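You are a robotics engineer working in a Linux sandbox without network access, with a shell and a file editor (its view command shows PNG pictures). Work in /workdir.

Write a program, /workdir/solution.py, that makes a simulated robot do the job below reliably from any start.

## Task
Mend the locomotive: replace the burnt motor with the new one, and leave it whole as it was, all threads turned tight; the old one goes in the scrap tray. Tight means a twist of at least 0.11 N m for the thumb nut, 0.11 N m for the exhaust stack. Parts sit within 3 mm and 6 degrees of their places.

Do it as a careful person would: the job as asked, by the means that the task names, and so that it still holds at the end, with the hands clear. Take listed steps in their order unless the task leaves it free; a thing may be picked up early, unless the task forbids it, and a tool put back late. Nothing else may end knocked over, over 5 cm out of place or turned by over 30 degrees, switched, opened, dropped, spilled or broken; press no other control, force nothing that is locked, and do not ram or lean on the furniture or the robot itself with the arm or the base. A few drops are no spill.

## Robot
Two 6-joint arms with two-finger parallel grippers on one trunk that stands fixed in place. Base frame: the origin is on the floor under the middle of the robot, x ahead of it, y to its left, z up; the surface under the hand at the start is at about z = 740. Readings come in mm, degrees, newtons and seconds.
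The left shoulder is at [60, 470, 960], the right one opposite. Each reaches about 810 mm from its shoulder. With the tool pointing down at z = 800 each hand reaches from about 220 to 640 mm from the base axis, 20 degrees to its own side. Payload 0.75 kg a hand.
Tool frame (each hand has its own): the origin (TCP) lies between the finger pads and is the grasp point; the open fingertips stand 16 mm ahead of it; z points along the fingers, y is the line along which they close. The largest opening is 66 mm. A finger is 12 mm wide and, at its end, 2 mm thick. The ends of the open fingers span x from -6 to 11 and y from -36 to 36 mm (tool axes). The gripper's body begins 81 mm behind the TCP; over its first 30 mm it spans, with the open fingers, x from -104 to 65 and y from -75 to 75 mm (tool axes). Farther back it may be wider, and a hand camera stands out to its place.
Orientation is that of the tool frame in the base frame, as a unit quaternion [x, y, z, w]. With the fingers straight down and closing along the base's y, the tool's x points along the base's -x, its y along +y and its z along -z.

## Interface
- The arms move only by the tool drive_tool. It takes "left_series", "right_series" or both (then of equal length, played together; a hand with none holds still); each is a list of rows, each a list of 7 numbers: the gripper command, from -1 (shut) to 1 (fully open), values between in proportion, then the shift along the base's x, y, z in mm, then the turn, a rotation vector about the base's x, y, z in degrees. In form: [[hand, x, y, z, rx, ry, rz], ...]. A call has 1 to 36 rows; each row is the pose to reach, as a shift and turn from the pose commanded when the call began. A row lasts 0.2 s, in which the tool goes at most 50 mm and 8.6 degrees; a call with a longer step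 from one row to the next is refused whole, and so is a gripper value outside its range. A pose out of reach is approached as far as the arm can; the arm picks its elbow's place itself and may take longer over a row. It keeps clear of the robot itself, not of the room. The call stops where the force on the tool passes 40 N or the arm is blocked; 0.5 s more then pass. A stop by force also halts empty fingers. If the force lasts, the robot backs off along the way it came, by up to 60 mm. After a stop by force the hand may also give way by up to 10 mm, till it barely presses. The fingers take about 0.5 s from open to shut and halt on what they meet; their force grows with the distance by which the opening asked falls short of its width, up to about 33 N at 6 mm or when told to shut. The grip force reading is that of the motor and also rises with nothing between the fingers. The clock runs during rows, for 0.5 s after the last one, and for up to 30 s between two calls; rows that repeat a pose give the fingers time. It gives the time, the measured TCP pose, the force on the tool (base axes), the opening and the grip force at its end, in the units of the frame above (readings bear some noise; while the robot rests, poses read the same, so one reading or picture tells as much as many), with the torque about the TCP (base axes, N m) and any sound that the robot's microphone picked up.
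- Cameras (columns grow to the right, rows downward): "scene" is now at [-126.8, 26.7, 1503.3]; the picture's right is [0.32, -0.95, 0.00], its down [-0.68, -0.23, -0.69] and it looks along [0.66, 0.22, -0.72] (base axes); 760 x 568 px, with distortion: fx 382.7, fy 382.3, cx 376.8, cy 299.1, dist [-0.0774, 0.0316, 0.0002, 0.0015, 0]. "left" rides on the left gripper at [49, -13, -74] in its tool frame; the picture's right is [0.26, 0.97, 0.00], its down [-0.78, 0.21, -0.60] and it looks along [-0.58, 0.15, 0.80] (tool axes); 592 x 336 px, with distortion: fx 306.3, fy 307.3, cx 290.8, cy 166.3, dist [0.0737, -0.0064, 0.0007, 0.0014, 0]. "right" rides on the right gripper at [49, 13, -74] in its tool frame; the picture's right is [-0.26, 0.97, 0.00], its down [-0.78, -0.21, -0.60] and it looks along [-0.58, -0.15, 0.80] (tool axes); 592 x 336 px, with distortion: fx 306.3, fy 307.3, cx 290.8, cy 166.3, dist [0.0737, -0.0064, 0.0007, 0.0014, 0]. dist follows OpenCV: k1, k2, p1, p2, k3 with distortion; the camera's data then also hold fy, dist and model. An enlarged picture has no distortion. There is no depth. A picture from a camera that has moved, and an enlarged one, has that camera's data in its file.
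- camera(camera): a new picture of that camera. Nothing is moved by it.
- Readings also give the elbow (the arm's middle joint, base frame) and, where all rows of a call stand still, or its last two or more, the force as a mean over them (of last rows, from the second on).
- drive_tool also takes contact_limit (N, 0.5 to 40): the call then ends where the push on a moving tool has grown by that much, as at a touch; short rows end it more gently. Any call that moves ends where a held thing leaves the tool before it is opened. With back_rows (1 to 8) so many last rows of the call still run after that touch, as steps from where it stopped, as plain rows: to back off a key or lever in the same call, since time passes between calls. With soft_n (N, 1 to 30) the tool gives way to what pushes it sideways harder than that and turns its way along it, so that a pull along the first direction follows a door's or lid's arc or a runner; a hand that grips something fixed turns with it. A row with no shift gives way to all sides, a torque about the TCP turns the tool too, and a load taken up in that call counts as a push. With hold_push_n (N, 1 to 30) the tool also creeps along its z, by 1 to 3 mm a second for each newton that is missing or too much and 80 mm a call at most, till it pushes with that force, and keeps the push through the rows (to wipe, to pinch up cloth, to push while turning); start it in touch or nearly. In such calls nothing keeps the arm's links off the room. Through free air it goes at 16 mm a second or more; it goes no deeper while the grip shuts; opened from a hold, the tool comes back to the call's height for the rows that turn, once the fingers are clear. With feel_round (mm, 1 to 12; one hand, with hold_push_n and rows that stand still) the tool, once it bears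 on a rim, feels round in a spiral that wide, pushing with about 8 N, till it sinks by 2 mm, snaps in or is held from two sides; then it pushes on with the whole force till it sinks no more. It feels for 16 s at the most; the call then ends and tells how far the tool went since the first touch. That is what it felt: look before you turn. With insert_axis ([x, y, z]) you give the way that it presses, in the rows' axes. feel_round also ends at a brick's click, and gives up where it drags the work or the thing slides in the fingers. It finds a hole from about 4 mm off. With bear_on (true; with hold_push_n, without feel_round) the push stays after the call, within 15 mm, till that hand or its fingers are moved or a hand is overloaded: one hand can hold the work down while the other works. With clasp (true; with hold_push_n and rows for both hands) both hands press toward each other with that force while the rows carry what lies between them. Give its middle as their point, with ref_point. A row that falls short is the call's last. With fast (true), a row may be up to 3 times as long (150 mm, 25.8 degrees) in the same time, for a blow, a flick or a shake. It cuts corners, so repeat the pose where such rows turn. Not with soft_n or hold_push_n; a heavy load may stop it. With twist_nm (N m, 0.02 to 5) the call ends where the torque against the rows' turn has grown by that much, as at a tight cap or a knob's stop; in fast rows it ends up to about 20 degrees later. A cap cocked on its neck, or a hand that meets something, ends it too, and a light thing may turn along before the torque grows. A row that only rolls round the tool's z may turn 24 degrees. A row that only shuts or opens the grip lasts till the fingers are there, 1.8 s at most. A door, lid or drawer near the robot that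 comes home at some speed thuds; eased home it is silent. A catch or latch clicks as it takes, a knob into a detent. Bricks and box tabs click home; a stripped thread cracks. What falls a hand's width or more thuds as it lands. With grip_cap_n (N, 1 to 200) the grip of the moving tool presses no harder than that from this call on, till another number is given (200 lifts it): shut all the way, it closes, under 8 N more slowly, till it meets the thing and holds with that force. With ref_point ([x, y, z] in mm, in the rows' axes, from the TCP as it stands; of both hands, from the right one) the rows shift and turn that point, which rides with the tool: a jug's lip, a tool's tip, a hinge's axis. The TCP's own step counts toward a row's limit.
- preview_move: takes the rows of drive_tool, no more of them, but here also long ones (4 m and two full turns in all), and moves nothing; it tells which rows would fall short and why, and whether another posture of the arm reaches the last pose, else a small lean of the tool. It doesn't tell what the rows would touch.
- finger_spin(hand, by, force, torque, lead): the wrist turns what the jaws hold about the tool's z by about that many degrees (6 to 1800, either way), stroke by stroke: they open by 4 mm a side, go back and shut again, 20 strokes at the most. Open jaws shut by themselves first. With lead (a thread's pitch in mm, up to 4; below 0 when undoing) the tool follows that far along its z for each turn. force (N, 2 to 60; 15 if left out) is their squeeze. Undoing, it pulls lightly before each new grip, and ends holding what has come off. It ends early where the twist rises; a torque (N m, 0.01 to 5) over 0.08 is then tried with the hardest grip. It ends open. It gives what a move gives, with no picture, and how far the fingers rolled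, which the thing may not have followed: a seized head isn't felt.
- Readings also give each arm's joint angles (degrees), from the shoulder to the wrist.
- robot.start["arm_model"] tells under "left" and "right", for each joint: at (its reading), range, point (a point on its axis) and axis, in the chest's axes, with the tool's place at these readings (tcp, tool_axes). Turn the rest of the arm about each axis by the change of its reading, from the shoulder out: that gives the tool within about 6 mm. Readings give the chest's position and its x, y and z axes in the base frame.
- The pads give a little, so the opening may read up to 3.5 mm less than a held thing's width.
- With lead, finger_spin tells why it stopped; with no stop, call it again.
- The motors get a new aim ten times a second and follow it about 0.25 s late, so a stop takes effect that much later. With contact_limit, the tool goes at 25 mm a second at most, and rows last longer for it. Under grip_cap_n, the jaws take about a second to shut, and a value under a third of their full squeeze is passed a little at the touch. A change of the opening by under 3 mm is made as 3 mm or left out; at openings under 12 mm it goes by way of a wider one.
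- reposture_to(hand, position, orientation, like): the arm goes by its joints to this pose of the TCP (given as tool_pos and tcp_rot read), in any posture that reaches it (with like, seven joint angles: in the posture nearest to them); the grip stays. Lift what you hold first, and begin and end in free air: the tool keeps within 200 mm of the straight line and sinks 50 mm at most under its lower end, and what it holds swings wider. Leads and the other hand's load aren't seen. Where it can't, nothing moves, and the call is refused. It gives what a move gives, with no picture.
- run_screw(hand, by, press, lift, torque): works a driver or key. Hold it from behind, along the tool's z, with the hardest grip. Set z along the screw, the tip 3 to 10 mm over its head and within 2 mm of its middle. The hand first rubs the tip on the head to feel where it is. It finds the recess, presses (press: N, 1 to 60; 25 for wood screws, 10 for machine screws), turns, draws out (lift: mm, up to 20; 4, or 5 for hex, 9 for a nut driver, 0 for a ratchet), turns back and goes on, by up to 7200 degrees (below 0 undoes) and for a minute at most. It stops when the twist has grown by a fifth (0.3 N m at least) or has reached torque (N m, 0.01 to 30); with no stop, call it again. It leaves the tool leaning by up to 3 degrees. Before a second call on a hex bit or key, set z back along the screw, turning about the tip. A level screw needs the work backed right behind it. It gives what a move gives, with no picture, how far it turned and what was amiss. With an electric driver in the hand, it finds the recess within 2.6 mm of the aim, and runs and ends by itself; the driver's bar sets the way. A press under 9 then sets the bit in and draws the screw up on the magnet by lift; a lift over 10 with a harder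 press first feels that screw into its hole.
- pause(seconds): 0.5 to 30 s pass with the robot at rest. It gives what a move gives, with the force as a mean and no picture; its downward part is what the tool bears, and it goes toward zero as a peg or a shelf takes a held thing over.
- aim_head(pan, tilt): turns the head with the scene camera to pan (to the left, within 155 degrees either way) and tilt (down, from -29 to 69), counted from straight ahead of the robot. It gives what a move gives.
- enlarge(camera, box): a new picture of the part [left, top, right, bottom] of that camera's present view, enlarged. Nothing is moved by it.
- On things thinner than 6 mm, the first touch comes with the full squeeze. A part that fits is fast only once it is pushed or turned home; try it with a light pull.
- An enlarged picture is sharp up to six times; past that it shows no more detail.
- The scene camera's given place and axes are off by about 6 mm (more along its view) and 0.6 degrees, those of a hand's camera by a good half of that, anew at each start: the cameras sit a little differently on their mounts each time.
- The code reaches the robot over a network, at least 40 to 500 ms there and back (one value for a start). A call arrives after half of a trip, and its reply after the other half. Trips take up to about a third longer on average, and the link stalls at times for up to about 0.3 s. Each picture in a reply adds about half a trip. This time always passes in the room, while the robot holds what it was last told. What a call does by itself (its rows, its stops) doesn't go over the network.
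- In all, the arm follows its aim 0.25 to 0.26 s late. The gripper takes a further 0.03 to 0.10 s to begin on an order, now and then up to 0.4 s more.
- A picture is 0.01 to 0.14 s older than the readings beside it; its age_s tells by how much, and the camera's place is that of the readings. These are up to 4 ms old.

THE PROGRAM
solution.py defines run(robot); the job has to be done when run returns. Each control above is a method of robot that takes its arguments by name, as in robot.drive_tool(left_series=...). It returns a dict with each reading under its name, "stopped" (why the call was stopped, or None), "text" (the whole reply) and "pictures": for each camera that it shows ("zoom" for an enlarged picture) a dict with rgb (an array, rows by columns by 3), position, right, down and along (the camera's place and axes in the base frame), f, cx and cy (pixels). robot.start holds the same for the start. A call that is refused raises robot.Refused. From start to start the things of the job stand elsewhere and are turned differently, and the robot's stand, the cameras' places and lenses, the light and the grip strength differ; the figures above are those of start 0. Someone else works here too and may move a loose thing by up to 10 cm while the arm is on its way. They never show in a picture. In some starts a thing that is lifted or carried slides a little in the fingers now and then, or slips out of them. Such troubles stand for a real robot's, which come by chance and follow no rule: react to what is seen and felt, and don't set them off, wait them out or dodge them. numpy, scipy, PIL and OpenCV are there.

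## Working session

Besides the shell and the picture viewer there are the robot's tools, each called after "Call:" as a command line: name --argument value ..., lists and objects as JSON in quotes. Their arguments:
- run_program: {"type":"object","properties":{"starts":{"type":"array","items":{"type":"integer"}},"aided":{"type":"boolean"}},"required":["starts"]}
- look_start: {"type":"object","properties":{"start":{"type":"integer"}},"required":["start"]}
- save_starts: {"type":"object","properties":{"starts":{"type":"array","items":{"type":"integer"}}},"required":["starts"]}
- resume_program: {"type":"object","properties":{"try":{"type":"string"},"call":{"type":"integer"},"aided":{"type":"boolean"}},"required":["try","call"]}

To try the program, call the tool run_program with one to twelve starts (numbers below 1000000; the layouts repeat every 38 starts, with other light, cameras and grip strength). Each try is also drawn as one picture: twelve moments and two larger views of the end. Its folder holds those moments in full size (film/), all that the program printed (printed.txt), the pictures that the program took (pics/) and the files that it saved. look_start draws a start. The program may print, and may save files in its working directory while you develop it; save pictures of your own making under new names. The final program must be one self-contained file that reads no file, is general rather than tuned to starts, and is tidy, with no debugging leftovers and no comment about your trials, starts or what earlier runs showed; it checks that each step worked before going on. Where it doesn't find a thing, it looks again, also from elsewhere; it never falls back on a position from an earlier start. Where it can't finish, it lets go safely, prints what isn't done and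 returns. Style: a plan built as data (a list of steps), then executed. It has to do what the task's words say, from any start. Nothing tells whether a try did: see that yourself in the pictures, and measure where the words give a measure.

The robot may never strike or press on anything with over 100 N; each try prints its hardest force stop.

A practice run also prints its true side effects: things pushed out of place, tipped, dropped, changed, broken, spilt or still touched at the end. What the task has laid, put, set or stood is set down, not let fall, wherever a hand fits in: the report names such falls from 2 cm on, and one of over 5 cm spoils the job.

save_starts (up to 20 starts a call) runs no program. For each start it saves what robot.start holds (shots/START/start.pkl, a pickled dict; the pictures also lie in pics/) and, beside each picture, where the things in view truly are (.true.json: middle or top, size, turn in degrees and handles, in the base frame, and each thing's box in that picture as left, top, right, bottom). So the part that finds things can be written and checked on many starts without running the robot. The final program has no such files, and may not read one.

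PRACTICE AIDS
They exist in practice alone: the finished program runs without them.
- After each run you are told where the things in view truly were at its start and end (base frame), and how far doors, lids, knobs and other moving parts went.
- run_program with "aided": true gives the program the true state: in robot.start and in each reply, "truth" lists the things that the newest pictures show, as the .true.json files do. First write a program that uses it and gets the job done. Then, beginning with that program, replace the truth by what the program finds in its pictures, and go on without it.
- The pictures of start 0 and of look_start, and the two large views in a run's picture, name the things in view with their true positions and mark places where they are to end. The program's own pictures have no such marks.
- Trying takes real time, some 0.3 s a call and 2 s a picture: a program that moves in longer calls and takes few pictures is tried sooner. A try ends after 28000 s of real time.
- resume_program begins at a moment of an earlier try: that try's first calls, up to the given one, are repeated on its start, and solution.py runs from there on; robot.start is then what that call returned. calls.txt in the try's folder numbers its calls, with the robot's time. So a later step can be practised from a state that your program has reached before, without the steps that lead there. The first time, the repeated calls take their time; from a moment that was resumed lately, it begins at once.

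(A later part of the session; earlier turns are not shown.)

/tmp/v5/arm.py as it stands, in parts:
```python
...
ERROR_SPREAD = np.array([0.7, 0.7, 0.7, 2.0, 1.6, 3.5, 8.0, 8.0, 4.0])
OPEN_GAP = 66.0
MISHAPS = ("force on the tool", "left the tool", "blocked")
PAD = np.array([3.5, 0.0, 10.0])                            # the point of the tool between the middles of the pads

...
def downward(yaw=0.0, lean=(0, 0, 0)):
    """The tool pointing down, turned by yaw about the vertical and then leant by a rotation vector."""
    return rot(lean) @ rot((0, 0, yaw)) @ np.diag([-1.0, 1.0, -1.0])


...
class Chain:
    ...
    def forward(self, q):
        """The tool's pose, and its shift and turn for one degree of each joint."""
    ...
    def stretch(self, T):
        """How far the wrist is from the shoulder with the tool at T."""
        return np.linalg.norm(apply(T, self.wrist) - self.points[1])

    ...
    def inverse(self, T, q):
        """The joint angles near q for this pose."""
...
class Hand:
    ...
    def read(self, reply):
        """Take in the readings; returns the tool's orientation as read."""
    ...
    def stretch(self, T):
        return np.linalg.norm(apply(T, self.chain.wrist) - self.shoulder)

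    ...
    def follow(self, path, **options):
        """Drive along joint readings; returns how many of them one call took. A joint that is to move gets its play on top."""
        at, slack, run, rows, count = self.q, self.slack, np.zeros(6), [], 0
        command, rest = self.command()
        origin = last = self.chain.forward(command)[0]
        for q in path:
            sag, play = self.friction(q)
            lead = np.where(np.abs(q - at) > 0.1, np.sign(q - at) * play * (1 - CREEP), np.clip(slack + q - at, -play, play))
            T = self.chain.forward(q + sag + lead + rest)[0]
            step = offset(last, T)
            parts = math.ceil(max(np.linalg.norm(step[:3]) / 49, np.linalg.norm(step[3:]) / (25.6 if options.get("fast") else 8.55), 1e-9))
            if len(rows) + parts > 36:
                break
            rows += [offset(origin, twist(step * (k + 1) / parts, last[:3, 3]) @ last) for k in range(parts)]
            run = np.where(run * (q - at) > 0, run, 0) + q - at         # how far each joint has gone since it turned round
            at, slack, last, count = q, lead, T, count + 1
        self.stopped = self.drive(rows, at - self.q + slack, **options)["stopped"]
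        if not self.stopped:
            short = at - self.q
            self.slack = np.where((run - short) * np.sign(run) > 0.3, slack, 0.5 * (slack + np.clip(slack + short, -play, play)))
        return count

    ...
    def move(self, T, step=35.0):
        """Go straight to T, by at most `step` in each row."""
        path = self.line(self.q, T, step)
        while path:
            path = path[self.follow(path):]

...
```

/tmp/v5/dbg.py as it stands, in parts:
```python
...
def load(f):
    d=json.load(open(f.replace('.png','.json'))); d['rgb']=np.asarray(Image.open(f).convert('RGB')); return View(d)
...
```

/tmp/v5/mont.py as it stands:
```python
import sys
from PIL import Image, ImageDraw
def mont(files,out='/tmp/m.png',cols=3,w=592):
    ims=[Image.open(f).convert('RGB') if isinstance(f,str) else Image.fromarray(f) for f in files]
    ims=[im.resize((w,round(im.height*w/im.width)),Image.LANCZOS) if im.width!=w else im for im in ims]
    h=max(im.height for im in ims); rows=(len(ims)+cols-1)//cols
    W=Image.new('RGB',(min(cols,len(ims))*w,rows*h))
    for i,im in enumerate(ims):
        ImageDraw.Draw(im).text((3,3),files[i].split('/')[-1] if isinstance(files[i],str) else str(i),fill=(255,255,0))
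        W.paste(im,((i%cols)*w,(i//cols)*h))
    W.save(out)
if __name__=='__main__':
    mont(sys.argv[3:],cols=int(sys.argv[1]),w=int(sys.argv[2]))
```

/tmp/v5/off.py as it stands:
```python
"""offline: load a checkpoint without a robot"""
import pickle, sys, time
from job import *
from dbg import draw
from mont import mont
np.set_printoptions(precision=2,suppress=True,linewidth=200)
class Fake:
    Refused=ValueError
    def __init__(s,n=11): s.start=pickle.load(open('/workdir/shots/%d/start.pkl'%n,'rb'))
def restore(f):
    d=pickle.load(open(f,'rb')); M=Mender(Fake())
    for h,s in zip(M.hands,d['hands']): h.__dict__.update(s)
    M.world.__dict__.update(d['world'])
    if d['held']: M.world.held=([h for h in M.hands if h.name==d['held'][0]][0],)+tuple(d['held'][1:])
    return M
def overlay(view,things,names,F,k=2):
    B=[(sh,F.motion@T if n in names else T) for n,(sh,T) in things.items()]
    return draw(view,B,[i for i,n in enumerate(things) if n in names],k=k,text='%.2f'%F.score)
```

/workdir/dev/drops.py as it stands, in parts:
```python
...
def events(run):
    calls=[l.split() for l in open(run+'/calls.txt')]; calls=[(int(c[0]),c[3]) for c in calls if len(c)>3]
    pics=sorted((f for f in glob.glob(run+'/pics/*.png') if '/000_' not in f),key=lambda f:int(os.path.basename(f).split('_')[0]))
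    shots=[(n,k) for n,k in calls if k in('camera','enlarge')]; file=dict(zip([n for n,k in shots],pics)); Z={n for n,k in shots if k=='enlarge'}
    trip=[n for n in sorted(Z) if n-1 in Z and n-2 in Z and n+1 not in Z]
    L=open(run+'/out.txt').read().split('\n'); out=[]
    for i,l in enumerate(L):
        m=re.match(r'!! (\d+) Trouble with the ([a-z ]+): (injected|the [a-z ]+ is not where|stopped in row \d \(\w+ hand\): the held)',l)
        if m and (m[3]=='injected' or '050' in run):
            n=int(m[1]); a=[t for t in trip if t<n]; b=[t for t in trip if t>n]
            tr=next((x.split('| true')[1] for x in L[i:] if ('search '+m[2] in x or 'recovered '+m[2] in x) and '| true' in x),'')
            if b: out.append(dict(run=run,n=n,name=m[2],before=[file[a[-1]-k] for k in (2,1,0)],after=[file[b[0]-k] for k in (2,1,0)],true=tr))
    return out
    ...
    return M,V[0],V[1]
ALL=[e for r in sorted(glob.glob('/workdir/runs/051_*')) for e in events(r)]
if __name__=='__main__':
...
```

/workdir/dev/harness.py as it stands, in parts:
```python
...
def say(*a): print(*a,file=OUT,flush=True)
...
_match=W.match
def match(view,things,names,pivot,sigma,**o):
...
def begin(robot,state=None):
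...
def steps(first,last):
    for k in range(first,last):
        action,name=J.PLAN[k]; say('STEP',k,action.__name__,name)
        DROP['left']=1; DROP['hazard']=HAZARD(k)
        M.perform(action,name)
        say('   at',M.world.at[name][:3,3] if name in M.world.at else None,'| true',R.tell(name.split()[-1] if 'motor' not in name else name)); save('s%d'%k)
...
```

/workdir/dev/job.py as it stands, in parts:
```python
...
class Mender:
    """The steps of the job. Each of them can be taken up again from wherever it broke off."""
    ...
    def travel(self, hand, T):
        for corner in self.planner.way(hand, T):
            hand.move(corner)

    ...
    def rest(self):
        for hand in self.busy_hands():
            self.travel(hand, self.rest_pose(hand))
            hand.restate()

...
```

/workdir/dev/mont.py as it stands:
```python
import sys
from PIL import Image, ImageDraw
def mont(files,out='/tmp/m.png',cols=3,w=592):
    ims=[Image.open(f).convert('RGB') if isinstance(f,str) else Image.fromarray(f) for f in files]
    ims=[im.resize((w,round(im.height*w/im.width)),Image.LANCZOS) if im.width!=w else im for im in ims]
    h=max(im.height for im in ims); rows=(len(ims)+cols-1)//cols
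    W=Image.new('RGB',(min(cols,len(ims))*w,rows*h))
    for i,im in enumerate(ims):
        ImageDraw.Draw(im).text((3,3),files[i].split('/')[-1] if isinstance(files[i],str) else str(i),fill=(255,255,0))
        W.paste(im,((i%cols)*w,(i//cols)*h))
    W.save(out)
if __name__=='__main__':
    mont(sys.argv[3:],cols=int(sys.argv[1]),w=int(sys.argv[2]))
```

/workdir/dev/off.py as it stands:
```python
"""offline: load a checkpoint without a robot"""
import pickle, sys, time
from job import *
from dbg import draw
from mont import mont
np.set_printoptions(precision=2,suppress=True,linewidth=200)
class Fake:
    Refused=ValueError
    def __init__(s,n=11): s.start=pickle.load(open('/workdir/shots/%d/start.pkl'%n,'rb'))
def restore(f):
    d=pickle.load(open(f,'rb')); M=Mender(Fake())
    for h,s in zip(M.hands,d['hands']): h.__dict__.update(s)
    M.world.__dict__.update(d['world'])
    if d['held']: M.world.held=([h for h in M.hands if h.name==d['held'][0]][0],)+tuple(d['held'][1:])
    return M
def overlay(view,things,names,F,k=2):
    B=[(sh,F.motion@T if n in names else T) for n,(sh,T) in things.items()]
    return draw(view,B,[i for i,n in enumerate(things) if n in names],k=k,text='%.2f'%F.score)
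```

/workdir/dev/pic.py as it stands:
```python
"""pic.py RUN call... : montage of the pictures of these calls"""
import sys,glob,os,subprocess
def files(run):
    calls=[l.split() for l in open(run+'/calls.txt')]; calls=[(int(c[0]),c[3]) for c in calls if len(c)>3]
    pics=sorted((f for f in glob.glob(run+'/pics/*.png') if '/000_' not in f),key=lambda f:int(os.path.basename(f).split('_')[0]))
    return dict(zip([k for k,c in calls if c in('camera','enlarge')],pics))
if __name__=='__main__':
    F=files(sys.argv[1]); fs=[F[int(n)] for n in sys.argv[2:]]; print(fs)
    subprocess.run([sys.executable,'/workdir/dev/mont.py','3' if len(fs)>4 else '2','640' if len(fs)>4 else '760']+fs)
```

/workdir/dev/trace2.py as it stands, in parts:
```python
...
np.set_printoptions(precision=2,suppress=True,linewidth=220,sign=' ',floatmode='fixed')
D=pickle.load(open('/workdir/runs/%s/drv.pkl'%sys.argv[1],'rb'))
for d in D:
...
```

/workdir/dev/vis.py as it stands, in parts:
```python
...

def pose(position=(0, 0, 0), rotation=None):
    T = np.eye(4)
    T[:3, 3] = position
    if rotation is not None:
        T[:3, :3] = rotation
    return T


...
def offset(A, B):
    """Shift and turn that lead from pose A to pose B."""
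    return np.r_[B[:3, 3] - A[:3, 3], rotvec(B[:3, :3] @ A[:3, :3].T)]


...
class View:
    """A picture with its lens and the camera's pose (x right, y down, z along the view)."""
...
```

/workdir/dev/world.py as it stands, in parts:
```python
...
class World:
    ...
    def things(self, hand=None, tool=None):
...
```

View /tmp/m.png

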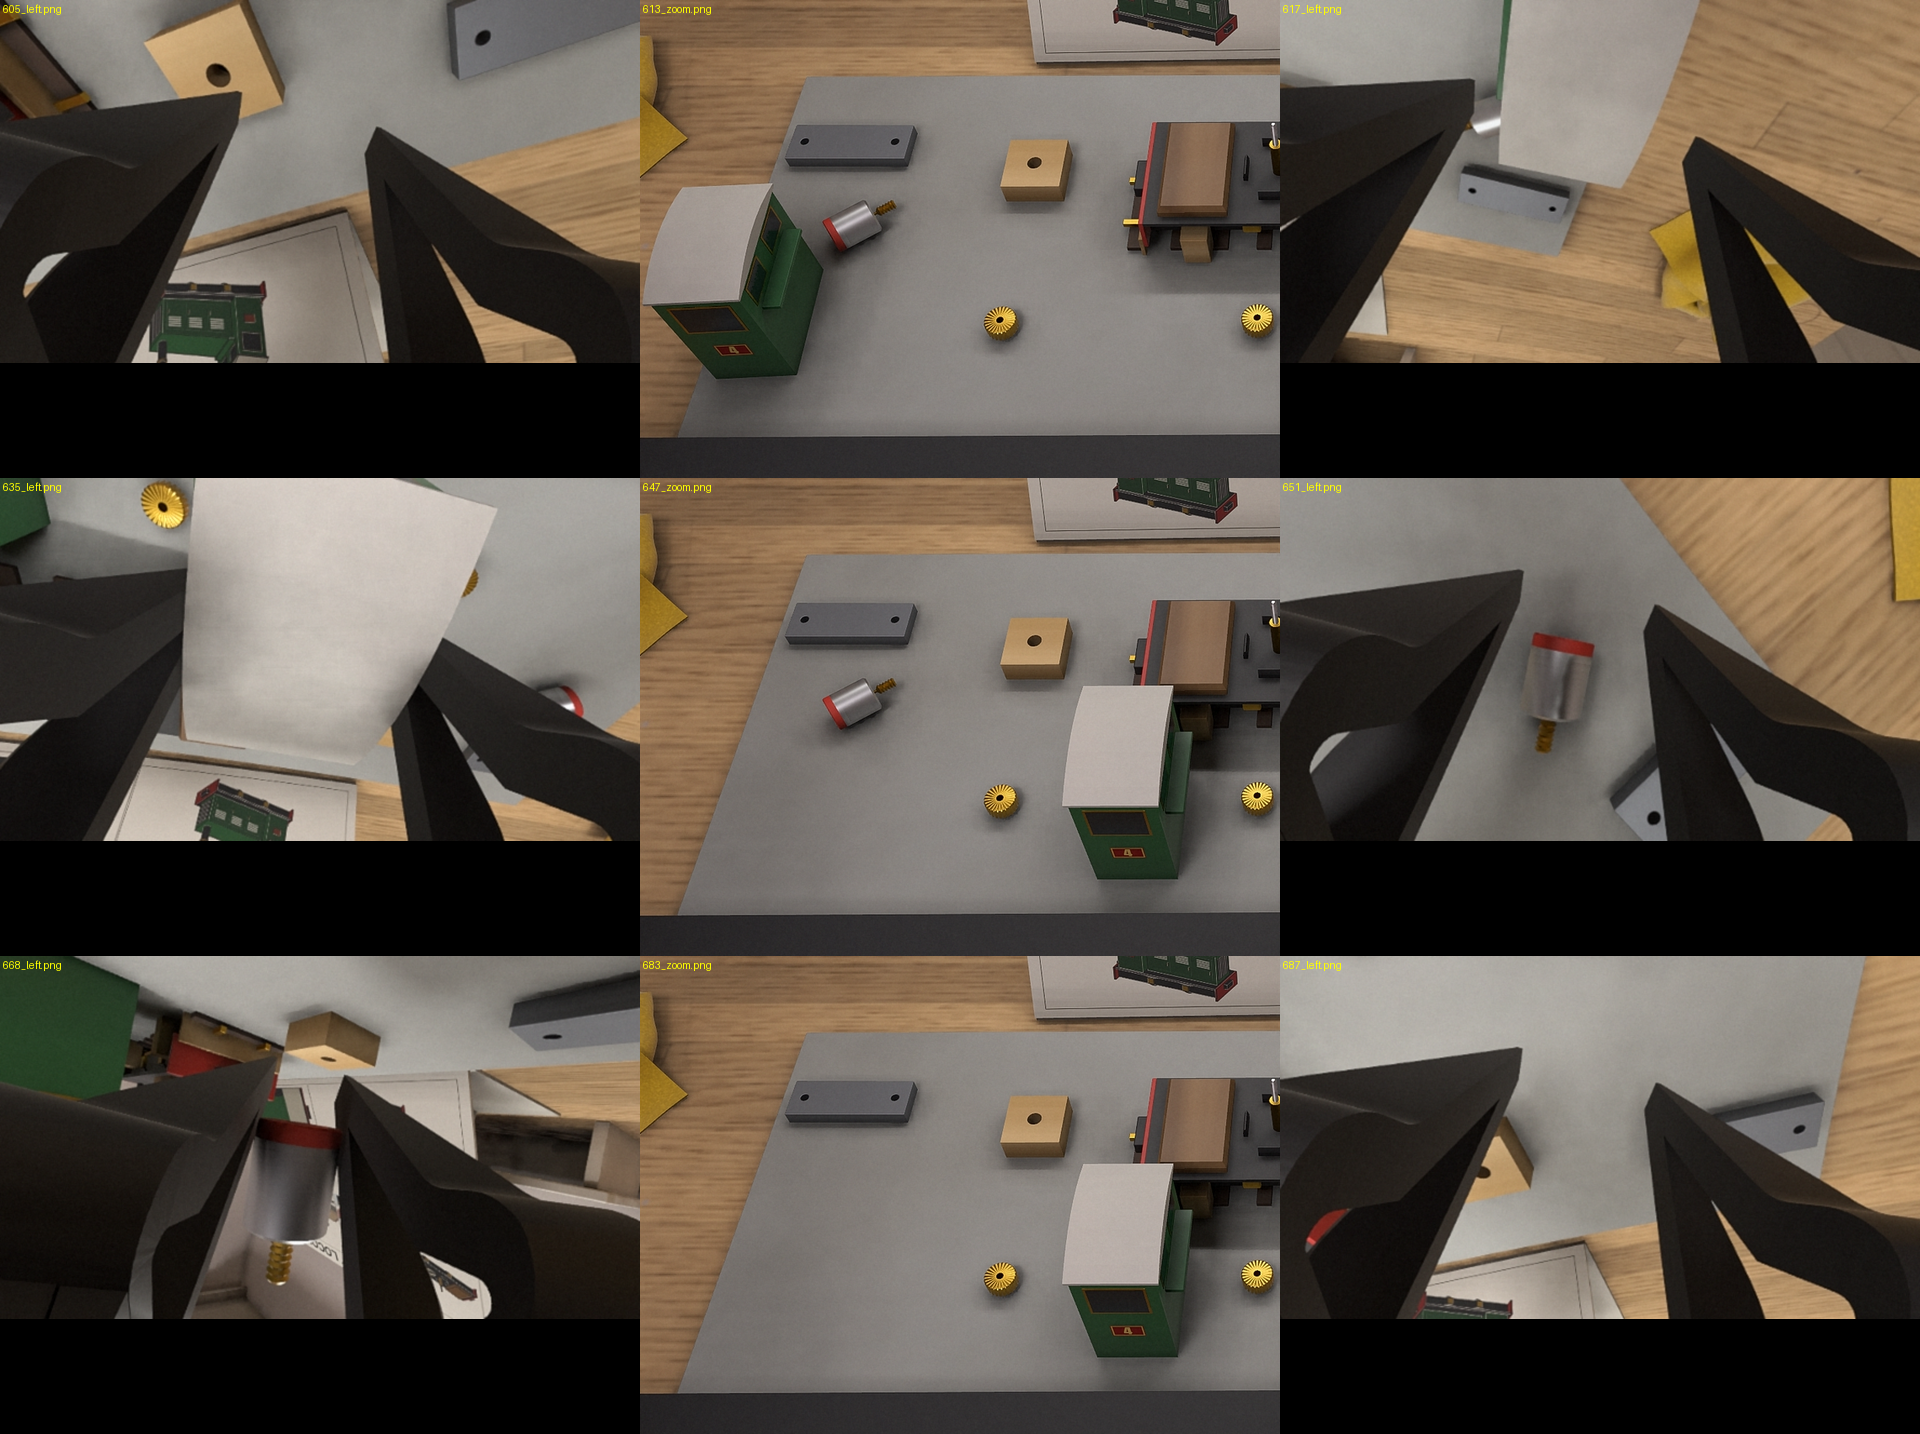

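```bash
cd /workdir/dev; export OMP_NUM_THREADS=1; cat > /tmp/s.py <<'E'
import sys,json,re; sys.path.insert(0,'/workdir/dev')
from off import *
from pic import files
for run in sys.argv[1:]:
    run='/workdir/runs/'+run; M=Mender(Fake()); F=files(run); D=pickle.load(open(run+'/drv.pkl','rb'))
    X={}
    for l in open(run+'/out.txt'):
        m=re.match(r'\s+(\d+) take_bearings/sight_loco loco x \[(.*)\] s(\S+)',l)
        if m: X[int(m[1])]=(np.array(m[2].split(),float),float(m[3]))
    out=[]
    for d in D:
        f=F.get(d['n']+1)
        if f and d['hand'] in f:
            j=json.load(open(f.replace('.png','.json'))); h=M.hands[d['hand']=='right']
            P=pose(j['position'],Rotation.from_matrix(np.array([j['right'],j['down'],j['along']]).T).as_matrix())@inv(h.stated_mount)
            o=offset(h.chain.forward(d['q1'])[0],P); out.append(np.linalg.norm(o[:3]))
            x=X.get(d['n']+1)
            if out[-1]>1.2 or (x and abs(x[0][2])>3): print(d['n']+1,d['hand'],d['by'],len(d['rows']),'J3 %.0f->%.0f'%(d['q0'][2],d['q1'][2]),'moved',o[:3],'age',j.get('age_s'),'x',x)
    print(run,np.percentile(out,[10,50,75,90,97]))
E
python /tmp/s.py 055_start20 055_start29 055_start26 055_start22
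```

```text
15 left move 1 J3 99->102 moved [-0.54  0.43 -1.54] age 0.08 x None
27 right move 5 J3 117->90 moved [ 0.28  0.83 -0.02] age 0.095 x (array([19.2, -5.6, -3.3, -3.9,  0.2,  4.1]), 0.48)
36 left move 26 J3 104->49 moved [-1.42 -0.13 -0.76] age 0.1 x (array([ 1. , -2.1,  2.1, -0.4, -0.2, -0.1]), 0.71)
38 left move 1 J3 49->46 moved [-0.85  0.29 -0.94] age 0.088 x (array([ 0.3,  0.8, -0.3, -0. ,  0. ,  0.1]), 0.71)
53 left move 3 J3 73->81 moved [-1.25  0.19 -0.8 ] age 0.072 x None
232 right move 2 J3 15->34 moved [-0.83  0.1   1.32] age 0.098 x (array([-0.5, -0.4, -8. , -1.1,  0.9, -0. ]), 0.6)
234 right move 1 J3 33->27 moved [-0.14  0.52  0.41] age 0.077 x (array([ 2. ,  1.5,  5.4,  0.5, -0.7,  0.1]), 0.61)
246 right move 1 J3 23->29 moved [-0.95 -0.56 -1.78] age 0.096 x (array([10.1, -0.8,  5.6,  1.7, -0.3,  0.9]), 0.25)
400 right move 2 J3 23->33 moved [0.11 0.37 0.17] age 0.08 x (array([ 0.6, -1.4, -4. , -0.3,  0.2, -0.5]), 0.64)
402 right move 1 J3 32->33 moved [-0.31 -0.27  0.17] age 0.089 x (array([ 1.1,  0.4,  4. ,  0.2, -0.5,  0.1]), 0.63)
586 right move 4 J3 61->71 moved [-0.15  1.01 -0.66] age 0.077 x None
602 left move 3 J3 62->66 moved [-0.93  0.31 -1.02] age 0.092 x None
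618 left move 2 J3 39->43 moved [-1.24  0.41 -1.09] age 0.093 x (array([-2. , -0.9, -0.6,  0. ,  0.4, -0.1]), 0.64)
620 left move 1 J3 43->42 moved [-1.24  0.35 -0.8 ] age 0.085 x (array([ 0.1, -0.5,  0.6, -0. , -0. , -0.2]), 0.64)
623 left move 2 J3 42->45 moved [-1.21  0.27 -0.84] age 0.09 x (array([-0.3,  0.3, -0. ,  0. ,  0. , -0. ]), 0.59)
644 left move 1 J3 43->44 moved [-1.07  0.22 -0.99] age 0.101 x (array([ 0.1,  0.1,  0.2,  0.1, -0.1, -0. ]), 0.61)
721 right move 4 J3 98->106 moved [ 0.23  0.78 -0.98] age 0.098 x None
756 right move 1 J3 38->34 moved [-0.04  0.84  1.83] age 0.09 x (array([ 1.2,  0.8,  3.4,  0.1, -0.1,  0.1]), 0.57)
777 right move 1 J3 27->33 moved [-1.71  0.11 -1.45] age 0.073 x (array([ 3.5,  3.6,  5.8,  0.8, -0.9,  0.4]), 0.55)
779 right move 1 J3 32->28 moved [-0.91  0.01  0.08] age 0.082 x (array([-2. , -3. , -5.1, -0.8,  0.8, -0. ]), 0.54)
815 right move 1 J3 22->30 moved [-0.86  0.19  1.73] age 0.081 x (array([ 6.7,  5.5, 13.9,  1.5, -1.7, -0. ]), 0.58)
817 right move 1 J3 30->22 moved [-0.43  0.71 -1.49] age 0.072 x (array([-3.2, -2.3, -1.6, -2.4, -0.1, -0.2]), 0.17)
827 right move 1 J3 19->29 moved [-0.93  0.35  1.33] age 0.085 x (array([-7.6, -5.8,  0.7, -1.2, -0.1, -0.9]), 0.18)
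837 right move 2 J3 17->31 moved [-1.05  0.15  0.14] age 0.1 x (array([ -8.4, -10.9, -11.4,  -3.8,   1.7,   0.8]), 0.26)
848 right move 1 J3 18->32 moved [-0.54  0.05  1.38] age 0.095 x (array([ -9.8,  -8.2, -16.2,  -2.1,   2.2,  -0.2]), 0.57)
866 right move 1 J3 35->36 moved [-1.06  0.12 -1.07] age 0.081 x (array([-1.4, -0.1, -1.7,  0. , -0.1, -0.4]), 0.57)
965 right move 1 J3 31->34 moved [-1.16 -0.21 -0.81] age 0.081 x (array([-0.2, -0.4,  0.1, -0.2,  0.2, -0. ]), 0.59)
978 right move 1 J3 23->29 moved [-0.71  0.29  1.18] age 0.078 x (array([ 5.7,  0.8, -2.6,  0. , -0.3, -0. ]), 0.21)
1002 right move 1 J3 34->31 moved [-1.1   0.28 -1.15] age 0.101 x (array([-0.6, -0.1, -1.5, -0.1,  0.1,  0.1]), 0.54)
1022 right move 1 J3 25->31 moved [-1.9  -0.03 -1.57] age 0.077 x (array([ 2.5,  2.8,  8.1,  1. , -0.9, -0.2]), 0.58)
1024 right move 1 J3 31->25 moved [-0.48  0.57  0.37] age 0.072 x (array([-3.2, -4.2, -9. , -1. ,  0.8, -0. ]), 0.58)
1026 right move 1 J3 25->31 moved [-1.18 -0.45 -1.64] age 0.094 x (array([ 1.7,  1.4,  4.6,  0.5, -0.5, -0. ]), 0.57)
1040 right move 1 J3 26->31 moved [-0.91 -0.04 -0.85] age 0.095 x (array([-1.6, -0.3, -1.7, -0.2,  0.2,  0. ]), 0.58)
1074 right move 1 J3 24->31 moved [-1.7  -0.88 -2.11] age 0.083 x (array([ 3.9,  3.9,  9.2,  1.1, -0.9, -0. ]), 0.58)
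1076 right move 1 J3 31->28 moved [-0.52  0.19 -0.37] age 0.078 x (array([-3.5, -3.2, -9.7, -1. ,  0.8,  0. ]), 0.57)
/workdir/runs/055_start20 [0.45 0.89 1.12 1.63 2.09]
15 left move 1 J3 118->122 moved [ 0.24  0.63 -1.12] age 0.032 x None
27 right move 5 J3 87->41 moved [-0.05  0.33  0.39] age 0.041 x (array([ 7.8, -5.3, -5.2, -4.5, -1.5, -1.1]), 0.52)
29 right move 5 J3 41->19 moved [-0.63  0.32 -5.88] age 0.033 x (array([ -4.8,  -7.3, -19.7,  -3.3,   1.9,   0.2]), 0.55)
86 left move 1 J3 22->25 moved [-0.21 -0.13 -0.82] age 0.046 x (array([ 0.1,  3.9,  4.5, -1.1, -0.2,  0.1]), 0.49)
209 left move 4 J3 36->49 moved [-0.22 -0.28 -1.84] age 0.032 x None
249 left move 4 J3 99->107 moved [ 0.28  0.25 -1.24] age 0.021 x None
453 left move 1 J3 27->30 moved [-0.67 -0.3  -0.95] age 0.05 x (array([-0.2, -0.2, -0.3, -0. ,  0. ,  0.1]), 0.65)
596 left move 3 J3 44->50 moved [-0.35  0.29 -1.88] age 0.028 x None
622 right move 4 J3 76->84 moved [-1.08  0.15 -0.57] age 0.042 x None
/workdir/runs/055_start29 [0.55 0.83 0.96 1.21 1.9 ]
29 right move 5 J3 66->19 moved [0.2  0.79 2.  ] age 0.055 x (array([-1.8, -2.6, -7.5, -1.6,  0.6, -0.4]), 0.55)
36 left move 11 J3 109->89 moved [ 0.38 -0.87 -0.88] age 0.031 x (array([-0.6,  2. , -0.2, -0.1,  0. ,  0. ]), 0.71)
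86 left move 1 J3 48->48 moved [-0.91 -0.67 -0.77] age 0.034 x (array([ 0.1, -0.6,  0. , -0.1,  0. ,  0. ]), 0.48)
170 left move 1 J3 49->47 moved [-1.1  -0.47 -0.57] age 0.041 x (array([ 0.2, -0.2, -0.3, -0. ,  0.1, -0.3]), 0.46)
191 left move 4 J3 76->83 moved [-0.67 -0.35 -1.11] age 0.029 x None
236 left move 2 J3 80->84 moved [-0.9   0.04 -0.92] age 0.028 x (array([ 0.2,  0.8, -0.4,  0. , -0.2, -0. ]), 0.7)
250 left move 1 J3 84->85 moved [-1.06 -0.42 -0.98] age 0.029 x (array([-0.3, -0.1,  0. , -0. , -0.1,  0.1]), 0.63)
276 left move 1 J3 84->84 moved [-0.95 -0.43 -0.7 ] age 0.047 x (array([-0.4, -0. , -0.3,  0. ,  0. ,  0. ]), 0.64)
347 left move 3 J3 39->48 moved [-0.02 -1.01 -0.74] age 0.038 x None
440 left move 1 J3 68->68 moved [-1.11 -0.3  -0.95] age 0.046 x (array([ 0.1, -0.3, -0.2,  0. , -0.1, -0.1]), 0.57)
514 right move 2 J3 39->47 moved [-0.55 -0.   -0.35] age 0.042 x (array([ 2.7,  4.5, 10.5,  1.5, -1.1, -0.2]), 0.58)
516 right move 1 J3 47->46 moved [-0.33  0.56  1.22] age 0.048 x (array([ 0.1,  0.5,  0.3, -0.1,  0.2, -0. ]), 0.63)
548 left move 3 J3 101->108 moved [ 0.26 -0.29 -1.16] age 0.027 x None
571 left move 2 J3 77->78 moved [ 0.06 -0.84 -0.95] age 0.04 x (array([ 0.2, -0.5,  0.2, -0. ,  0.1, -0. ]), 0.61)
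656 left move 4 J3 57->67 moved [ 0.06 -0.69 -0.99] age 0.029 x None
893 left move 1 J3 85->86 moved [-0.74  0.1  -1.34] age 0.043 x (array([-0.6,  0.1, -0.2,  0. , -0.1,  0.1]), 0.56)
1014 left move 4 J3 75->83 moved [-0.55 -0.74 -0.88] age 0.046 x None
1034 left move 1 J3 50->50 moved [-0.07  0.47 -2.27] age 0.039 x (array([-0.1, -0.1, -0.1,  0.1,  0.1, -0. ]), 0.48)
1128 left move 1 J3 47->47 moved [-0.59  0.2  -1.21] age 0.053 x (array([ 0.1,  0.2, -0.3,  0. ,  0. ,  0.1]), 0.55)
1173 left move 5 J3 87->94 moved [ 0.16 -0.44 -1.15] age 0.039 x (array([ 0.1, -0. ,  0. ,  0. , -0. , -0. ]), 0.64)
/workdir/runs/055_start26 [0.61 0.87 1.11 1.3  1.51]
27 right move 5 J3 109->78 moved [0.15 0.98 0.75] age 0.029 x (array([  0.1, -14.8,  -1.1,  -1.4,   1.2,  -1.6]), 0.53)
52 left move 2 J3 131->137 moved [-0.25  0.04 -1.46] age 0.02 x None
152 right move 1 J3 49->49 moved [-0.74  0.07  1.41] age 0.026 x (array([ 0.5, -0.8, -0.2,  0.2,  0.1,  0.1]), 0.67)
217 left move 3 J3 39->53 moved [-0.76  0.13 -1.44] age 0.026 x None
232 left move 2 J3 64->70 moved [-0.93  0.31 -0.72] age 0.028 x (array([ 0.3,  0.2, -0.3,  0.4, -0.1,  0. ]), 0.69)
245 left move 1 J3 70->69 moved [-1.15  0.01 -0.33] age 0.048 x (array([-0.7, -0.4, -0.1, -0. , -0.1,  0.2]), 0.63)
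261 left move 1 J3 70->69 moved [-1.26 -0.01 -0.17] age 0.025 x (array([-0.5,  0.2,  0.3,  0. , -0.1,  0.2]), 0.62)
275 left move 1 J3 69->70 moved [-1.44  0.66 -1.56] age 0.022 x (array([-0.1,  0. , -0.3,  0. , -0.1,  0. ]), 0.62)
290 left move 1 J3 70->70 moved [-1.44  0.07 -0.83] age 0.027 x (array([ 0.2, -0.2,  0. , -0. , -0.1, -0.1]), 0.63)
303 left move 1 J3 70->70 moved [-1.62 -0.11 -1.1 ] age 0.03 x (array([-0.3, -0. , -0.1, -0. , -0. ,  0.1]), 0.63)
317 left move 1 J3 69->70 moved [-1.32 -0.1  -0.55] age 0.048 x (array([-0.2, -0.1, -0.2,  0. , -0. ,  0. ]), 0.63)
329 left move 1 J3 72->70 moved [-1.43  0.07 -0.46] age 0.046 x (array([-0.2, -0.1,  0.3, -0. , -0.1,  0. ]), 0.63)
339 left steer 3 J3 71->70 moved [-1.3   0.39 -0.67] age 0.032 x None
346 left move 3 J3 121->126 moved [-0.72 -0.26 -1.04] age 0.022 x None
360 left move 2 J3 39->46 moved [-1.19  0.19 -1.12] age 0.036 x (array([ 1.8,  0.8, -0.1,  0.1,  0.1, -0.5]), 0.52)
376 left move 1 J3 45->46 moved [-1.32  0.46 -0.52] age 0.032 x (array([-0.2,  0.4, -0. , -0. , -0. , -0. ]), 0.54)
393 left move 1 J3 46->46 moved [-1.1   0.19 -0.6 ] age 0.049 x (array([-0.1,  0.1,  0.1,  0. , -0.1, -0.1]), 0.54)
411 left move 1 J3 45->47 moved [-1.35  0.06 -0.42] age 0.03 x (array([-0.1, -0.7,  0.3, -0. , -0. ,  0.1]), 0.53)
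424 left move 1 J3 45->46 moved [-1.35 -0.01 -0.05] age 0.021 x (array([-0.2,  0.2, -0.2, -0. , -0.1, -0.1]), 0.54)
440 left move 1 J3 46->45 moved [-1.12 -0.28 -0.69] age 0.024 x (array([ 0.2, -0.3, -0. , -0. , -0. ,  0.1]), 0.54)
454 left move 1 J3 45->45 moved [-1.28  0.2  -0.19] age 0.038 x (array([-0.3,  0.1, -0. ,  0. , -0.1, -0.1]), 0.55)
467 left move 1 J3 46->45 moved [-1.26 -0.29 -0.21] age 0.048 x (array([-0.1,  0.1,  0.2,  0. , -0. ,  0.1]), 0.53)
498 left move 2 J3 56->62 moved [-0.95  0.53 -2.  ] age 0.025 x (array([-0.2,  0.5, -0.4, -0.4, -0.1,  0. ]), 0.57)
511 left move 3 J3 106->112 moved [-1.4   0.52 -1.39] age 0.032 x None
556 left move 3 J3 96->104 moved [-0.78 -0.5  -1.02] age 0.024 x None
605 left move 4 J3 101->110 moved [-0.77  0.49 -1.66] age 0.045 x None
624 left move 8 J3 54->58 moved [-1.39  0.65 -0.26] age 0.042 x (array([-0.7, -0.1, -0.9,  0.1,  0.1,  0.2]), 0.75)
670 left move 1 J3 45->45 moved [-1.72 -0.32 -0.29] age 0.019 x (array([-0.5, -0.4, -0.3,  0. , -0.2,  0. ]), 0.62)
715 left move 1 J3 48->48 moved [-1.1   0.52 -1.52] age 0.021 x (array([ 2.2,  0.1, -1.1,  0.2,  1. ,  0.1]), 0.6)
729 left move 1 J3 46->46 moved [-1.05  0.42 -0.48] age 0.031 x (array([ 0.6, -0.2,  0.8, -0.2,  0.5, -0.3]), 0.62)
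743 left move 1 J3 45->46 moved [-1.1   0.2  -0.57] age 0.029 x (array([-0.4,  0.1, -0. , -0. , -0.1,  0.1]), 0.67)
757 left move 1 J3 46->46 moved [-0.9   0.2  -0.78] age 0.03 x (array([-0.2, -0. , -0.1,  0. , -0. , -0.1]), 0.68)
770 left move 1 J3 46->47 moved [-1.58  0.08 -0.38] age 0.022 x (array([-0.6,  0.3,  0.2,  0. , -0.3,  0.2]), 0.66)
805 left move 4 J3 118->127 moved [-0.8  -0.2  -1.08] age 0.034 x None
824 left move 4 J3 118->127 moved [-0.61 -0.13 -1.74] age 0.026 x None
840 left move 6 J3 50->69 moved [-0.86  0.81 -0.33] age 0.027 x (array([ 0.5,  0.6, -0.5,  0. ,  0.1,  0.3]), 0.68)
843 left move 1 J3 70->71 moved [-1.11  0.7  -1.04] age 0.039 x (array([ 0.3, -0.1,  0.1, -0. ,  0. ,  0.2]), 0.7)
858 left move 1 J3 70->71 moved [-1.35  0.54 -0.3 ] age 0.017 x (array([-0.3,  1. ,  0. , -0.4, -0. ,  0.4]), 0.65)
872 left move 1 J3 71->71 moved [-1.14  0.39 -0.7 ] age 0.025 x (array([-0.4, -0.6,  0.2,  0.1,  0. ,  0. ]), 0.69)
887 left move 1 J3 71->71 moved [-1.07 -0.15 -1.03] age 0.045 x (array([ 0.6, -0.1, -0. ,  0.1, -0. , -0.4]), 0.68)
900 left move 1 J3 70->71 moved [-1.12  0.51 -0.73] age 0.036 x (array([-0.6,  0. , -0.1,  0. ,  0.1,  0.2]), 0.69)
915 left move 1 J3 71->70 moved [-0.74  0.25 -1.47] age 0.023 x (array([-0.2,  0.1,  0.2,  0. , -0. ,  0.1]), 0.7)
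928 left move 1 J3 71->71 moved [-1.06  0.17 -1.34] age 0.034 x (array([ 0.2, -0.5, -0.1,  0.1,  0. ,  0.1]), 0.7)
976 left move 3 J3 41->51 moved [-0.64  0.34 -0.97] age 0.028 x None
1019 left move 1 J3 54->57 moved [-1.37  0.29 -0.63] age 0.025 x (array([0., 0., 0., 0., 0., 0.]), 0.0)
1174 left move 2 J3 132->136 moved [-0.88 -0.05 -0.82] age 0.025 x None
1195 left move 5 J3 75->82 moved [-0.85  0.14 -1.1 ] age 0.042 x (array([ 0.1, -0. ,  0.1,  0. , -0. , -0. ]), 0.67)
/workdir/runs/055_start22 [0.71 1.2  1.45 1.67 1.97]
```

```bash
cd /workdir; cat > solution.py <<'E'
import sys; sys.path.insert(0,'/workdir/dev')
from harness import *
import harness
@guarded
def run(robot):
    R,M=begin(robot); steps(0,1)
    w=M.world; h=M.hands[1]; harness.SAVE=0
    def look(tag):
        v=View(R.camera(camera=h.name)['pictures'][h.name]); raw=v.pose@inv(h.stated_mount); h.q=h.chain.inverse(raw,h.q); v.pose=h.pose@h.mount
        F=harness._match(v,w.things(h),w.loco|{'board'},h.pose[:3,3],(8,8,8,2,2,2),reach=45,turns=(-2,0,2),tries=4)
        say(tag,'raw',raw[:3,3],'q',h.q,'x',F.x,'%.2f'%F.score)
    def series(tag):
        r=R.last; say(tag,'read',r['right_tool_pos'],r['right_joint angles'],r['right_contact_force'],r['time'])
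        for k in range(4): look('   now')
        for k in range(3):
            r=R.pause(seconds=0.5); say('   pause',r['right_tool_pos'],r['right_joint angles'],r['right_contact_force'],r['time']); look('   then')
    def at(stretch,z=905):
        d=np.array([0,-70,0])-h.shoulder*(1,1,0); d/=np.linalg.norm(d)
        T=pose((0,-70,z),downward(-160))
        for _ in range(6): T=pose(d*(stretch-h.stretch(T)))@T
        return T
    M.travel(h,at(560,925)); series('560')
    for s in (602,585,595,604,590):
        h.move(at(s,925)); series(str(s))
    M.rest()
E
```

```text
(no output)
```

Call:
run_program --starts '[20]' --aided true

```text
start 20: the program ran to its end; ended at 109 s after 103 calls; force stops 0; side effects: none; picture: runs/056_start20/film.png
truly, at the start (base frame, mm): new motor middle [433.0, 200.0, 774.0], turned -167.0 degrees; engine bonnet middle [485.0, -73.0, 825.0], turned -90.0 degrees; locomotive cab middle [485.0, 23.0, 846.0], turned -90.0 degrees; exhaust stack middle [485.0, -131.0, 872.0], turned -90.0 degrees; scrap tray top [535.0, -335.0, 756.0], turned 90.0 degrees; locomotive chassis middle [485.0, -45.0, 814.0], turned -90.0 degrees; locomotive project board middle [450.0, -45.0, 760.0], turned -90.0 degrees
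truly, at the end (base frame, mm): new motor middle [433.0, 200.0, 774.0], turned -167.0 degrees; engine bonnet middle [485.0, -73.0, 825.0], turned -90.0 degrees; locomotive cab middle [485.0, 23.0, 846.0], turned -90.0 degrees; exhaust stack middle [485.0, -131.0, 872.0], turned -90.0 degrees; scrap tray top [535.0, -335.0, 756.0], turned 90.0 degrees; scrap tray middle [535.0, -335.0, 763.0], turned -90.0 degrees; duster middle [580.0, 513.0, 757.0], its own corners [[600.0, 525.0, 741.0], [648.0, 583.0, 741.0], [575.0, 565.0, 743.0], [554.0, 411.0, 742.0]], 33% lying open; green t-shirt middle [652.0, -646.0, 776.0], its own corners (two of the hem, then the upper outer ends) [[731.0, -650.0, 743.0], [656.0, -669.0, 741.0], [633.0, -547.0, 741.0], [711.0, -717.0, 743.0]], the middle of its top edge [558.0, -593.0, 742.0], 17% lying open
```

```bash
cd /workdir; sed -n '/saved s0/,$p' runs/056_start20/out.txt | cut -c1-200
```

```text
== saved s0 call 34 t 40.5 real 49
560 read [468.8, -139.1, 921.0] [39.9, 39.8, 0.0, 56.3, -2.3, 86.9, -163.9] [0.9, -0.2, 2.8] 49.0
   now raw [ 468.6 -138.9  921.2] q [  39.9   39.9   56.    -2.3   87.1 -163.8] x [-0.3  2.4  1.4 -0.3  0.2 -0.2] 0.61
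   now raw [ 468.5 -138.9  921. ] q [  39.9   39.9   56.1   -2.3   87.1 -163.8] x [-0.2  2.4  1.7 -0.3  0.1 -0.2] 0.61
   now raw [ 468.4 -138.9  920.8] q [  39.9   39.9   56.1   -2.3   87.  -163.8] x [-0.2  2.4  1.7 -0.3  0.1 -0.2] 0.59
   now raw [ 468.3 -138.8  920.9] q [  39.9   40.    56.1   -2.3   87.1 -163.8] x [-0.2  2.5  2.  -0.2  0.1 -0.2] 0.60
   pause [468.7, -139.1, 920.0] [39.9, 39.9, 0.0, 56.4, -2.3, 86.8, -163.9] [-0.1, 0.5, 2.0] 52.5
   then raw [ 468.1 -138.8  920.5] q [  39.9   40.    56.1   -2.3   87.1 -163.8] x [-0.3  2.6  1.8 -0.2  0.2 -0.2] 0.61
   pause [468.5, -139.2, 919.7] [39.9, 39.9, 0.0, 56.4, -2.3, 86.8, -163.9] [-0.8, 0.3, 1.5] 54.1
   then raw [ 467.9 -138.8  920.2] q [  39.9   40.    56.2   -2.2   87.1 -163.8] x [-0.4  2.6  1.8 -0.2  0.2 -0.3] 0.61
   pause [468.3, -139.3, 919.3] [39.9, 39.9, 0.0, 56.4, -2.3, 86.8, -163.9] [0.7, 0.2, 2.1] 55.5
   then raw [ 467.9 -138.8  919.9] q [  39.9   40.    56.2   -2.2   87.1 -163.8] x [-0.2  2.5  1.8 -0.2  0.2 -0.2] 0.60
602 read [502.7, -112.4, 919.8] [39.9, 56.8, 0.0, 24.8, -2.9, 101.7, -163.7] [-8.6, -7.6, -0.8] 56.9
   now raw [ 502.4 -111.9  918.2] q [  39.9   57.5   23.5   -2.8  102.4 -163.7] x [ -1.4 -10.   -2.5  -2.1   1.4  -0.1] 0.17
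   now raw [ 504.3 -110.2  911.8] q [  39.9   58.6   22.6   -2.8  102.1 -163.7] x [-2.2  1.4 -6.4 -1.5  1.4  0.1] 0.60
   now raw [ 503.6 -110.9  910.1] q [  39.9   58.6   23.    -2.8  102.2 -163.7] x [ 2.8  5.3  3.  -0.3  0.1  0.1] 0.58
   now raw [ 503.6 -110.9  910.3] q [  39.9   58.6   22.9   -2.9  102.2 -163.7] x [ 2.9  5.3  3.1 -0.3  0.1  0.1] 0.58
   pause [503.9, -111.2, 910.1] [39.9, 58.2, 0.0, 23.9, -2.9, 101.6, -163.7] [11.1, 9.0, 0.7] 61.3
   then raw [ 503.5 -110.9  910.5] q [  39.9   58.6   23.    -2.9  102.2 -163.7] x [ 2.9  5.4  3.  -0.3  0.1  0.1] 0.58
   pause [503.8, -111.2, 910.3] [40.0, 58.1, 0.0, 23.9, -2.9, 101.6, -163.7] [9.6, 8.3, 0.2] 63.0
   then raw [ 503.1 -110.9  910.6] q [  40.    58.3   23.6   -2.9  101.9 -163.6] x [ 2.6  5.3  2.8 -0.3  0.1  0.1] 0.58
   pause [503.7, -111.2, 910.6] [40.0, 58.1, 0.0, 23.9, -2.9, 101.6, -163.7] [9.5, 7.2, -0.4] 64.8
   then raw [ 503.  -110.9  910.9] q [  40.    58.2   23.6   -2.9  101.9 -163.6] x [ 2.6  5.4  2.9 -0.3  0.1  0.1] 0.58
585 read [492.4, -122.1, 936.7] [39.6, 46.9, 0.0, 40.3, -2.2, 94.1, -163.5] [10.1, 9.3, 1.2] 66.3
   now raw [ 491.9 -122.4  938.1] q [  39.6   46.7   40.3   -2.2   94.2 -163.4] x [ 5.4  8.4 -0.1  1.3  0.1 -0.2] 0.25
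   now raw [ 488.6 -125.2  941.7] q [  39.6   45.6   41.7   -2.2   94.3 -163.8] x [ 4.4  7.9  4.   1.7 -0.8 -0.2] 0.30
   now raw [ 489.4 -124.7  943.7] q [  39.6   45.6   41.4   -2.2   94.3 -163.9] x [ 0.1  3.2  2.2 -0.3  0.1 -0.1] 0.61
   now raw [ 489.4 -124.6  943.8] q [  39.6   45.6   41.4   -2.2   94.3 -163.9] x [ 0.   3.2  2.1 -0.3  0.1 -0.1] 0.61
   pause [489.9, -124.7, 943.6] [39.6, 45.4, 0.0, 41.7, -2.2, 94.0, -163.9] [-8.6, -6.1, -1.4] 69.9
   then raw [ 489.7 -124.7  943.8] q [  39.5   45.6   41.3   -2.2   94.3 -163.9] x [ 0.   3.1  2.  -0.3  0.2 -0.1] 0.61
   pause [490.1, -124.7, 943.7] [39.5, 45.5, 0.0, 41.6, -2.2, 94.0, -163.9] [-8.0, -6.7, -1.3] 71.5
   then raw [ 489.8 -124.6  943.9] q [  39.5   45.6   41.3   -2.2   94.3 -163.9] x [-0.1  3.1  2.1 -0.3  0.1 -0.1] 0.61
   pause [490.3, -124.7, 943.7] [39.5, 45.5, 0.0, 41.6, -2.2, 94.0, -163.9] [-6.6, -5.7, -1.8] 73.1
   then raw [ 490.  -124.6  944. ] q [  39.5   45.6   41.2   -2.1   94.3 -163.9] x [-0.   3.1  2.1 -0.3  0.1 -0.1] 0.61
595 read [498.7, -114.6, 912.2] [39.9, 53.5, 0.0, 32.5, -2.6, 97.3, -163.8] [-10.7, -9.3, -1.0] 74.7
   now raw [ 498.7 -113.4  913.3] q [  40.    53.8   31.6   -2.5   97.7 -163.7] x [-0.2  4.   0.1 -0.5  0.4  0. ] 0.58
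   now raw [ 499.  -113.   914.2] q [  40.    53.8   31.6   -2.6   97.6 -163.7] x [ 0.7  4.   2.6 -0.4  0.1 -0. ] 0.58
   now raw [ 499.  -112.9  914. ] q [  40.    53.8   31.5   -2.6   97.6 -163.7] x [ 0.7  4.   2.6 -0.3  0.1 -0. ] 0.58
   now raw [ 498.9 -113.   913.7] q [  40.    53.8   31.6   -2.6   97.6 -163.7] x [ 0.6  4.   2.5 -0.3  0.1 -0. ] 0.58
   pause [499.1, -113.3, 913.0] [40.0, 53.7, 0.0, 32.0, -2.6, 97.3, -163.8] [-1.2, -0.7, 1.5] 78.9
   then raw [ 499.  -113.1  913.2] q [  40.    53.9   31.6   -2.6   97.6 -163.7] x [ 1.   3.9  2.4 -0.3  0.1 -0. ] 0.57
   pause [499.0, -113.3, 912.6] [40.0, 53.7, 0.0, 32.1, -2.6, 97.3, -163.8] [-1.2, -0.9, 1.5] 80.6
   then raw [ 499.  -113.   912.8] q [  40.    54.    31.5   -2.6   97.6 -163.7] x [ 1.1  3.9  2.4 -0.3  0.1 -0.1] 0.58
   pause [499.0, -113.4, 912.3] [40.0, 53.7, 0.0, 32.1, -2.6, 97.3, -163.8] [-1.6, -1.2, 2.2] 82.5
   then raw [ 498.5 -112.9  912.3] q [  40.    53.9   31.7   -2.6   97.6 -163.7] x [ 0.8  4.1  2.3 -0.3  0.1 -0. ] 0.58
604 read [503.9, -112.3, 914.2] [39.8, 59.5, 0.0, 20.5, -2.7, 104.1, -163.8] [-7.2, -5.9, -0.8] 84.0
   now raw [ 503.9 -112.5  913.3] q [  39.7   60.4   18.8   -2.6  105.1 -163.7] x [ 1.8  2.6 -0.1 -2.4  1.2  0.3] 0.22
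   now raw [ 505.7 -111.3  907. ] q [  39.7   61.3   18.3   -2.6  104.6 -163.7] x [-1.   2.3 -7.4 -1.6  1.6  0.2] 0.60
   now raw [ 504.9 -112.1  905.5] q [  39.7   61.1   18.9   -2.6  104.5 -163.7] x [ 4.8  6.9  3.7 -0.3  0.1  0.1] 0.58
   now raw [ 504.9 -112.1  905.6] q [  39.7   61.1   18.9   -2.6  104.5 -163.7] x [ 4.8  7.   3.7 -0.3  0.1  0.2] 0.58
   pause [505.6, -112.7, 905.6] [39.6, 60.7, 0.0, 19.7, -2.6, 104.0, -163.8] [8.6, 7.3, -1.2] 88.3
   then raw [ 505.  -112.3  905.9] q [  39.6   61.1   18.8   -2.6  104.6 -163.7] x [ 4.9  6.9  3.7 -0.3  0.1  0.2] 0.58
   pause [505.6, -112.8, 905.8] [39.6, 60.7, 0.0, 19.8, -2.6, 104.0, -163.8] [8.0, 7.3, -1.2] 90.3
   then raw [ 505.1 -112.4  906.1] q [  39.6   61.    19.1   -2.6  104.4 -163.7] x [ 4.9  7.   3.6 -0.3  0.1  0.1] 0.59
   pause [505.7, -112.9, 906.1] [39.6, 60.6, 0.0, 19.8, -2.6, 104.0, -163.7] [7.6, 5.7, -0.7] 92.2
   then raw [ 505.1 -112.4  906.2] q [  39.6   60.9   19.3   -2.6  104.3 -163.7] x [ 4.9  7.1  3.6 -0.3  0.   0.1] 0.59
590 read [493.7, -116.0, 939.5] [40.1, 48.3, 0.0, 37.0, -2.4, 95.5, -163.4] [9.5, 7.3, 1.9] 93.7
   now raw [ 492.8 -115.7  940.7] q [  40.1   48.2   37.1   -2.3   95.6 -163.3] x [ 5.7 10.7 -8.3  1.9  0.7 -0.1] 0.21
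   now raw [ 490.5 -117.6  943.4] q [  40.1   47.8   37.4   -2.3   96.2 -163.4] x [ 4.7  9.8 -2.6  3.  -0.6  0.1] 0.21
   now raw [ 490.3 -117.8  943.3] q [  40.1   47.8   37.4   -2.3   96.3 -163.4] x [ 5.8  8.2 14.1  1.2 -1.5 -0.2] 0.61
   now raw [ 491.4 -117.   944.9] q [  40.1   47.8   37.    -2.3   96.2 -163.4] x [ 0.3  3.4  1.9 -0.3  0.1 -0.1] 0.61
   pause [491.8, -117.2, 945.1] [40.1, 47.7, 0.0, 37.3, -2.3, 96.0, -163.4] [-10.2, -9.2, -2.3] 97.2
   then raw [ 491.4 -116.9  945. ] q [  40.1   47.8   36.9   -2.3   96.2 -163.4] x [ 0.3  3.4  2.  -0.3  0.1 -0.1] 0.61
   pause [491.9, -117.1, 945.1] [40.1, 47.7, 0.0, 37.2, -2.3, 96.0, -163.4] [-9.7, -8.2, -2.6] 98.9
   then raw [ 491.5 -116.8  945. ] q [  40.1   47.9   36.9   -2.3   96.3 -163.4] x [ 0.3  3.4  1.9 -0.3  0.1 -0.1] 0.61
   pause [491.9, -117.0, 945.1] [40.1, 47.7, 0.0, 37.2, -2.3, 96.0, -163.4] [-9.3, -7.4, -2.3] 100.5
   then raw [ 491.5 -116.7  945.1] q [  40.1   47.9   36.8   -2.3   96.3 -163.4] x [ 0.2  3.4  1.9 -0.3  0.2 -0.1] 0.61
cpu 36
```

```bash
cd /workdir; python - <<'E'
import re
s=open('dev/arm.py').read()
s=s.replace("""            parts = math.ceil(max(np.linalg.norm(step[:3]) / 49, np.linalg.norm(step[3:]) / (25.6 if options.get("fast") else 8.55), 1e-9))
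""","""            parts = math.ceil(max(np.linalg.norm(step[:3]) / 49, np.linalg.norm(step[3:]) / (25.6 if options.get("fast") else 8.55),
                                  abs(q[2] - at[2]) / ELBOW_STEP * (min(q[2], at[2]) < STRAIGHT), 1e-9))
""")
s=s.replace("""OPEN_GAP = 66.0
""","""OPEN_GAP = 66.0
STRAIGHT, ELBOW_STEP = 45.0, 1.5
""")
open('dev/arm.py','w').write(s)
s=open('solution.py').read()
s=s.replace("for k in range(4): look('   now')","for k in range(3): look('   now')").replace("for k in range(3):\n            r=R.pause","for k in range(1):\n            r=R.pause")
s=s.replace("""    for s in (602,585,595,604,590):
        h.move(at(s,925)); series(str(s))
""","""    for step in (1.5,0.7):
      A.ELBOW_STEP=step; say('STEP',step)
      for s in (602,585,595,604,590):
        h.move(at(s,925)); series(str(s))
""")
open('solution.py','w').write(s)
E
```

```text
(no output)
```

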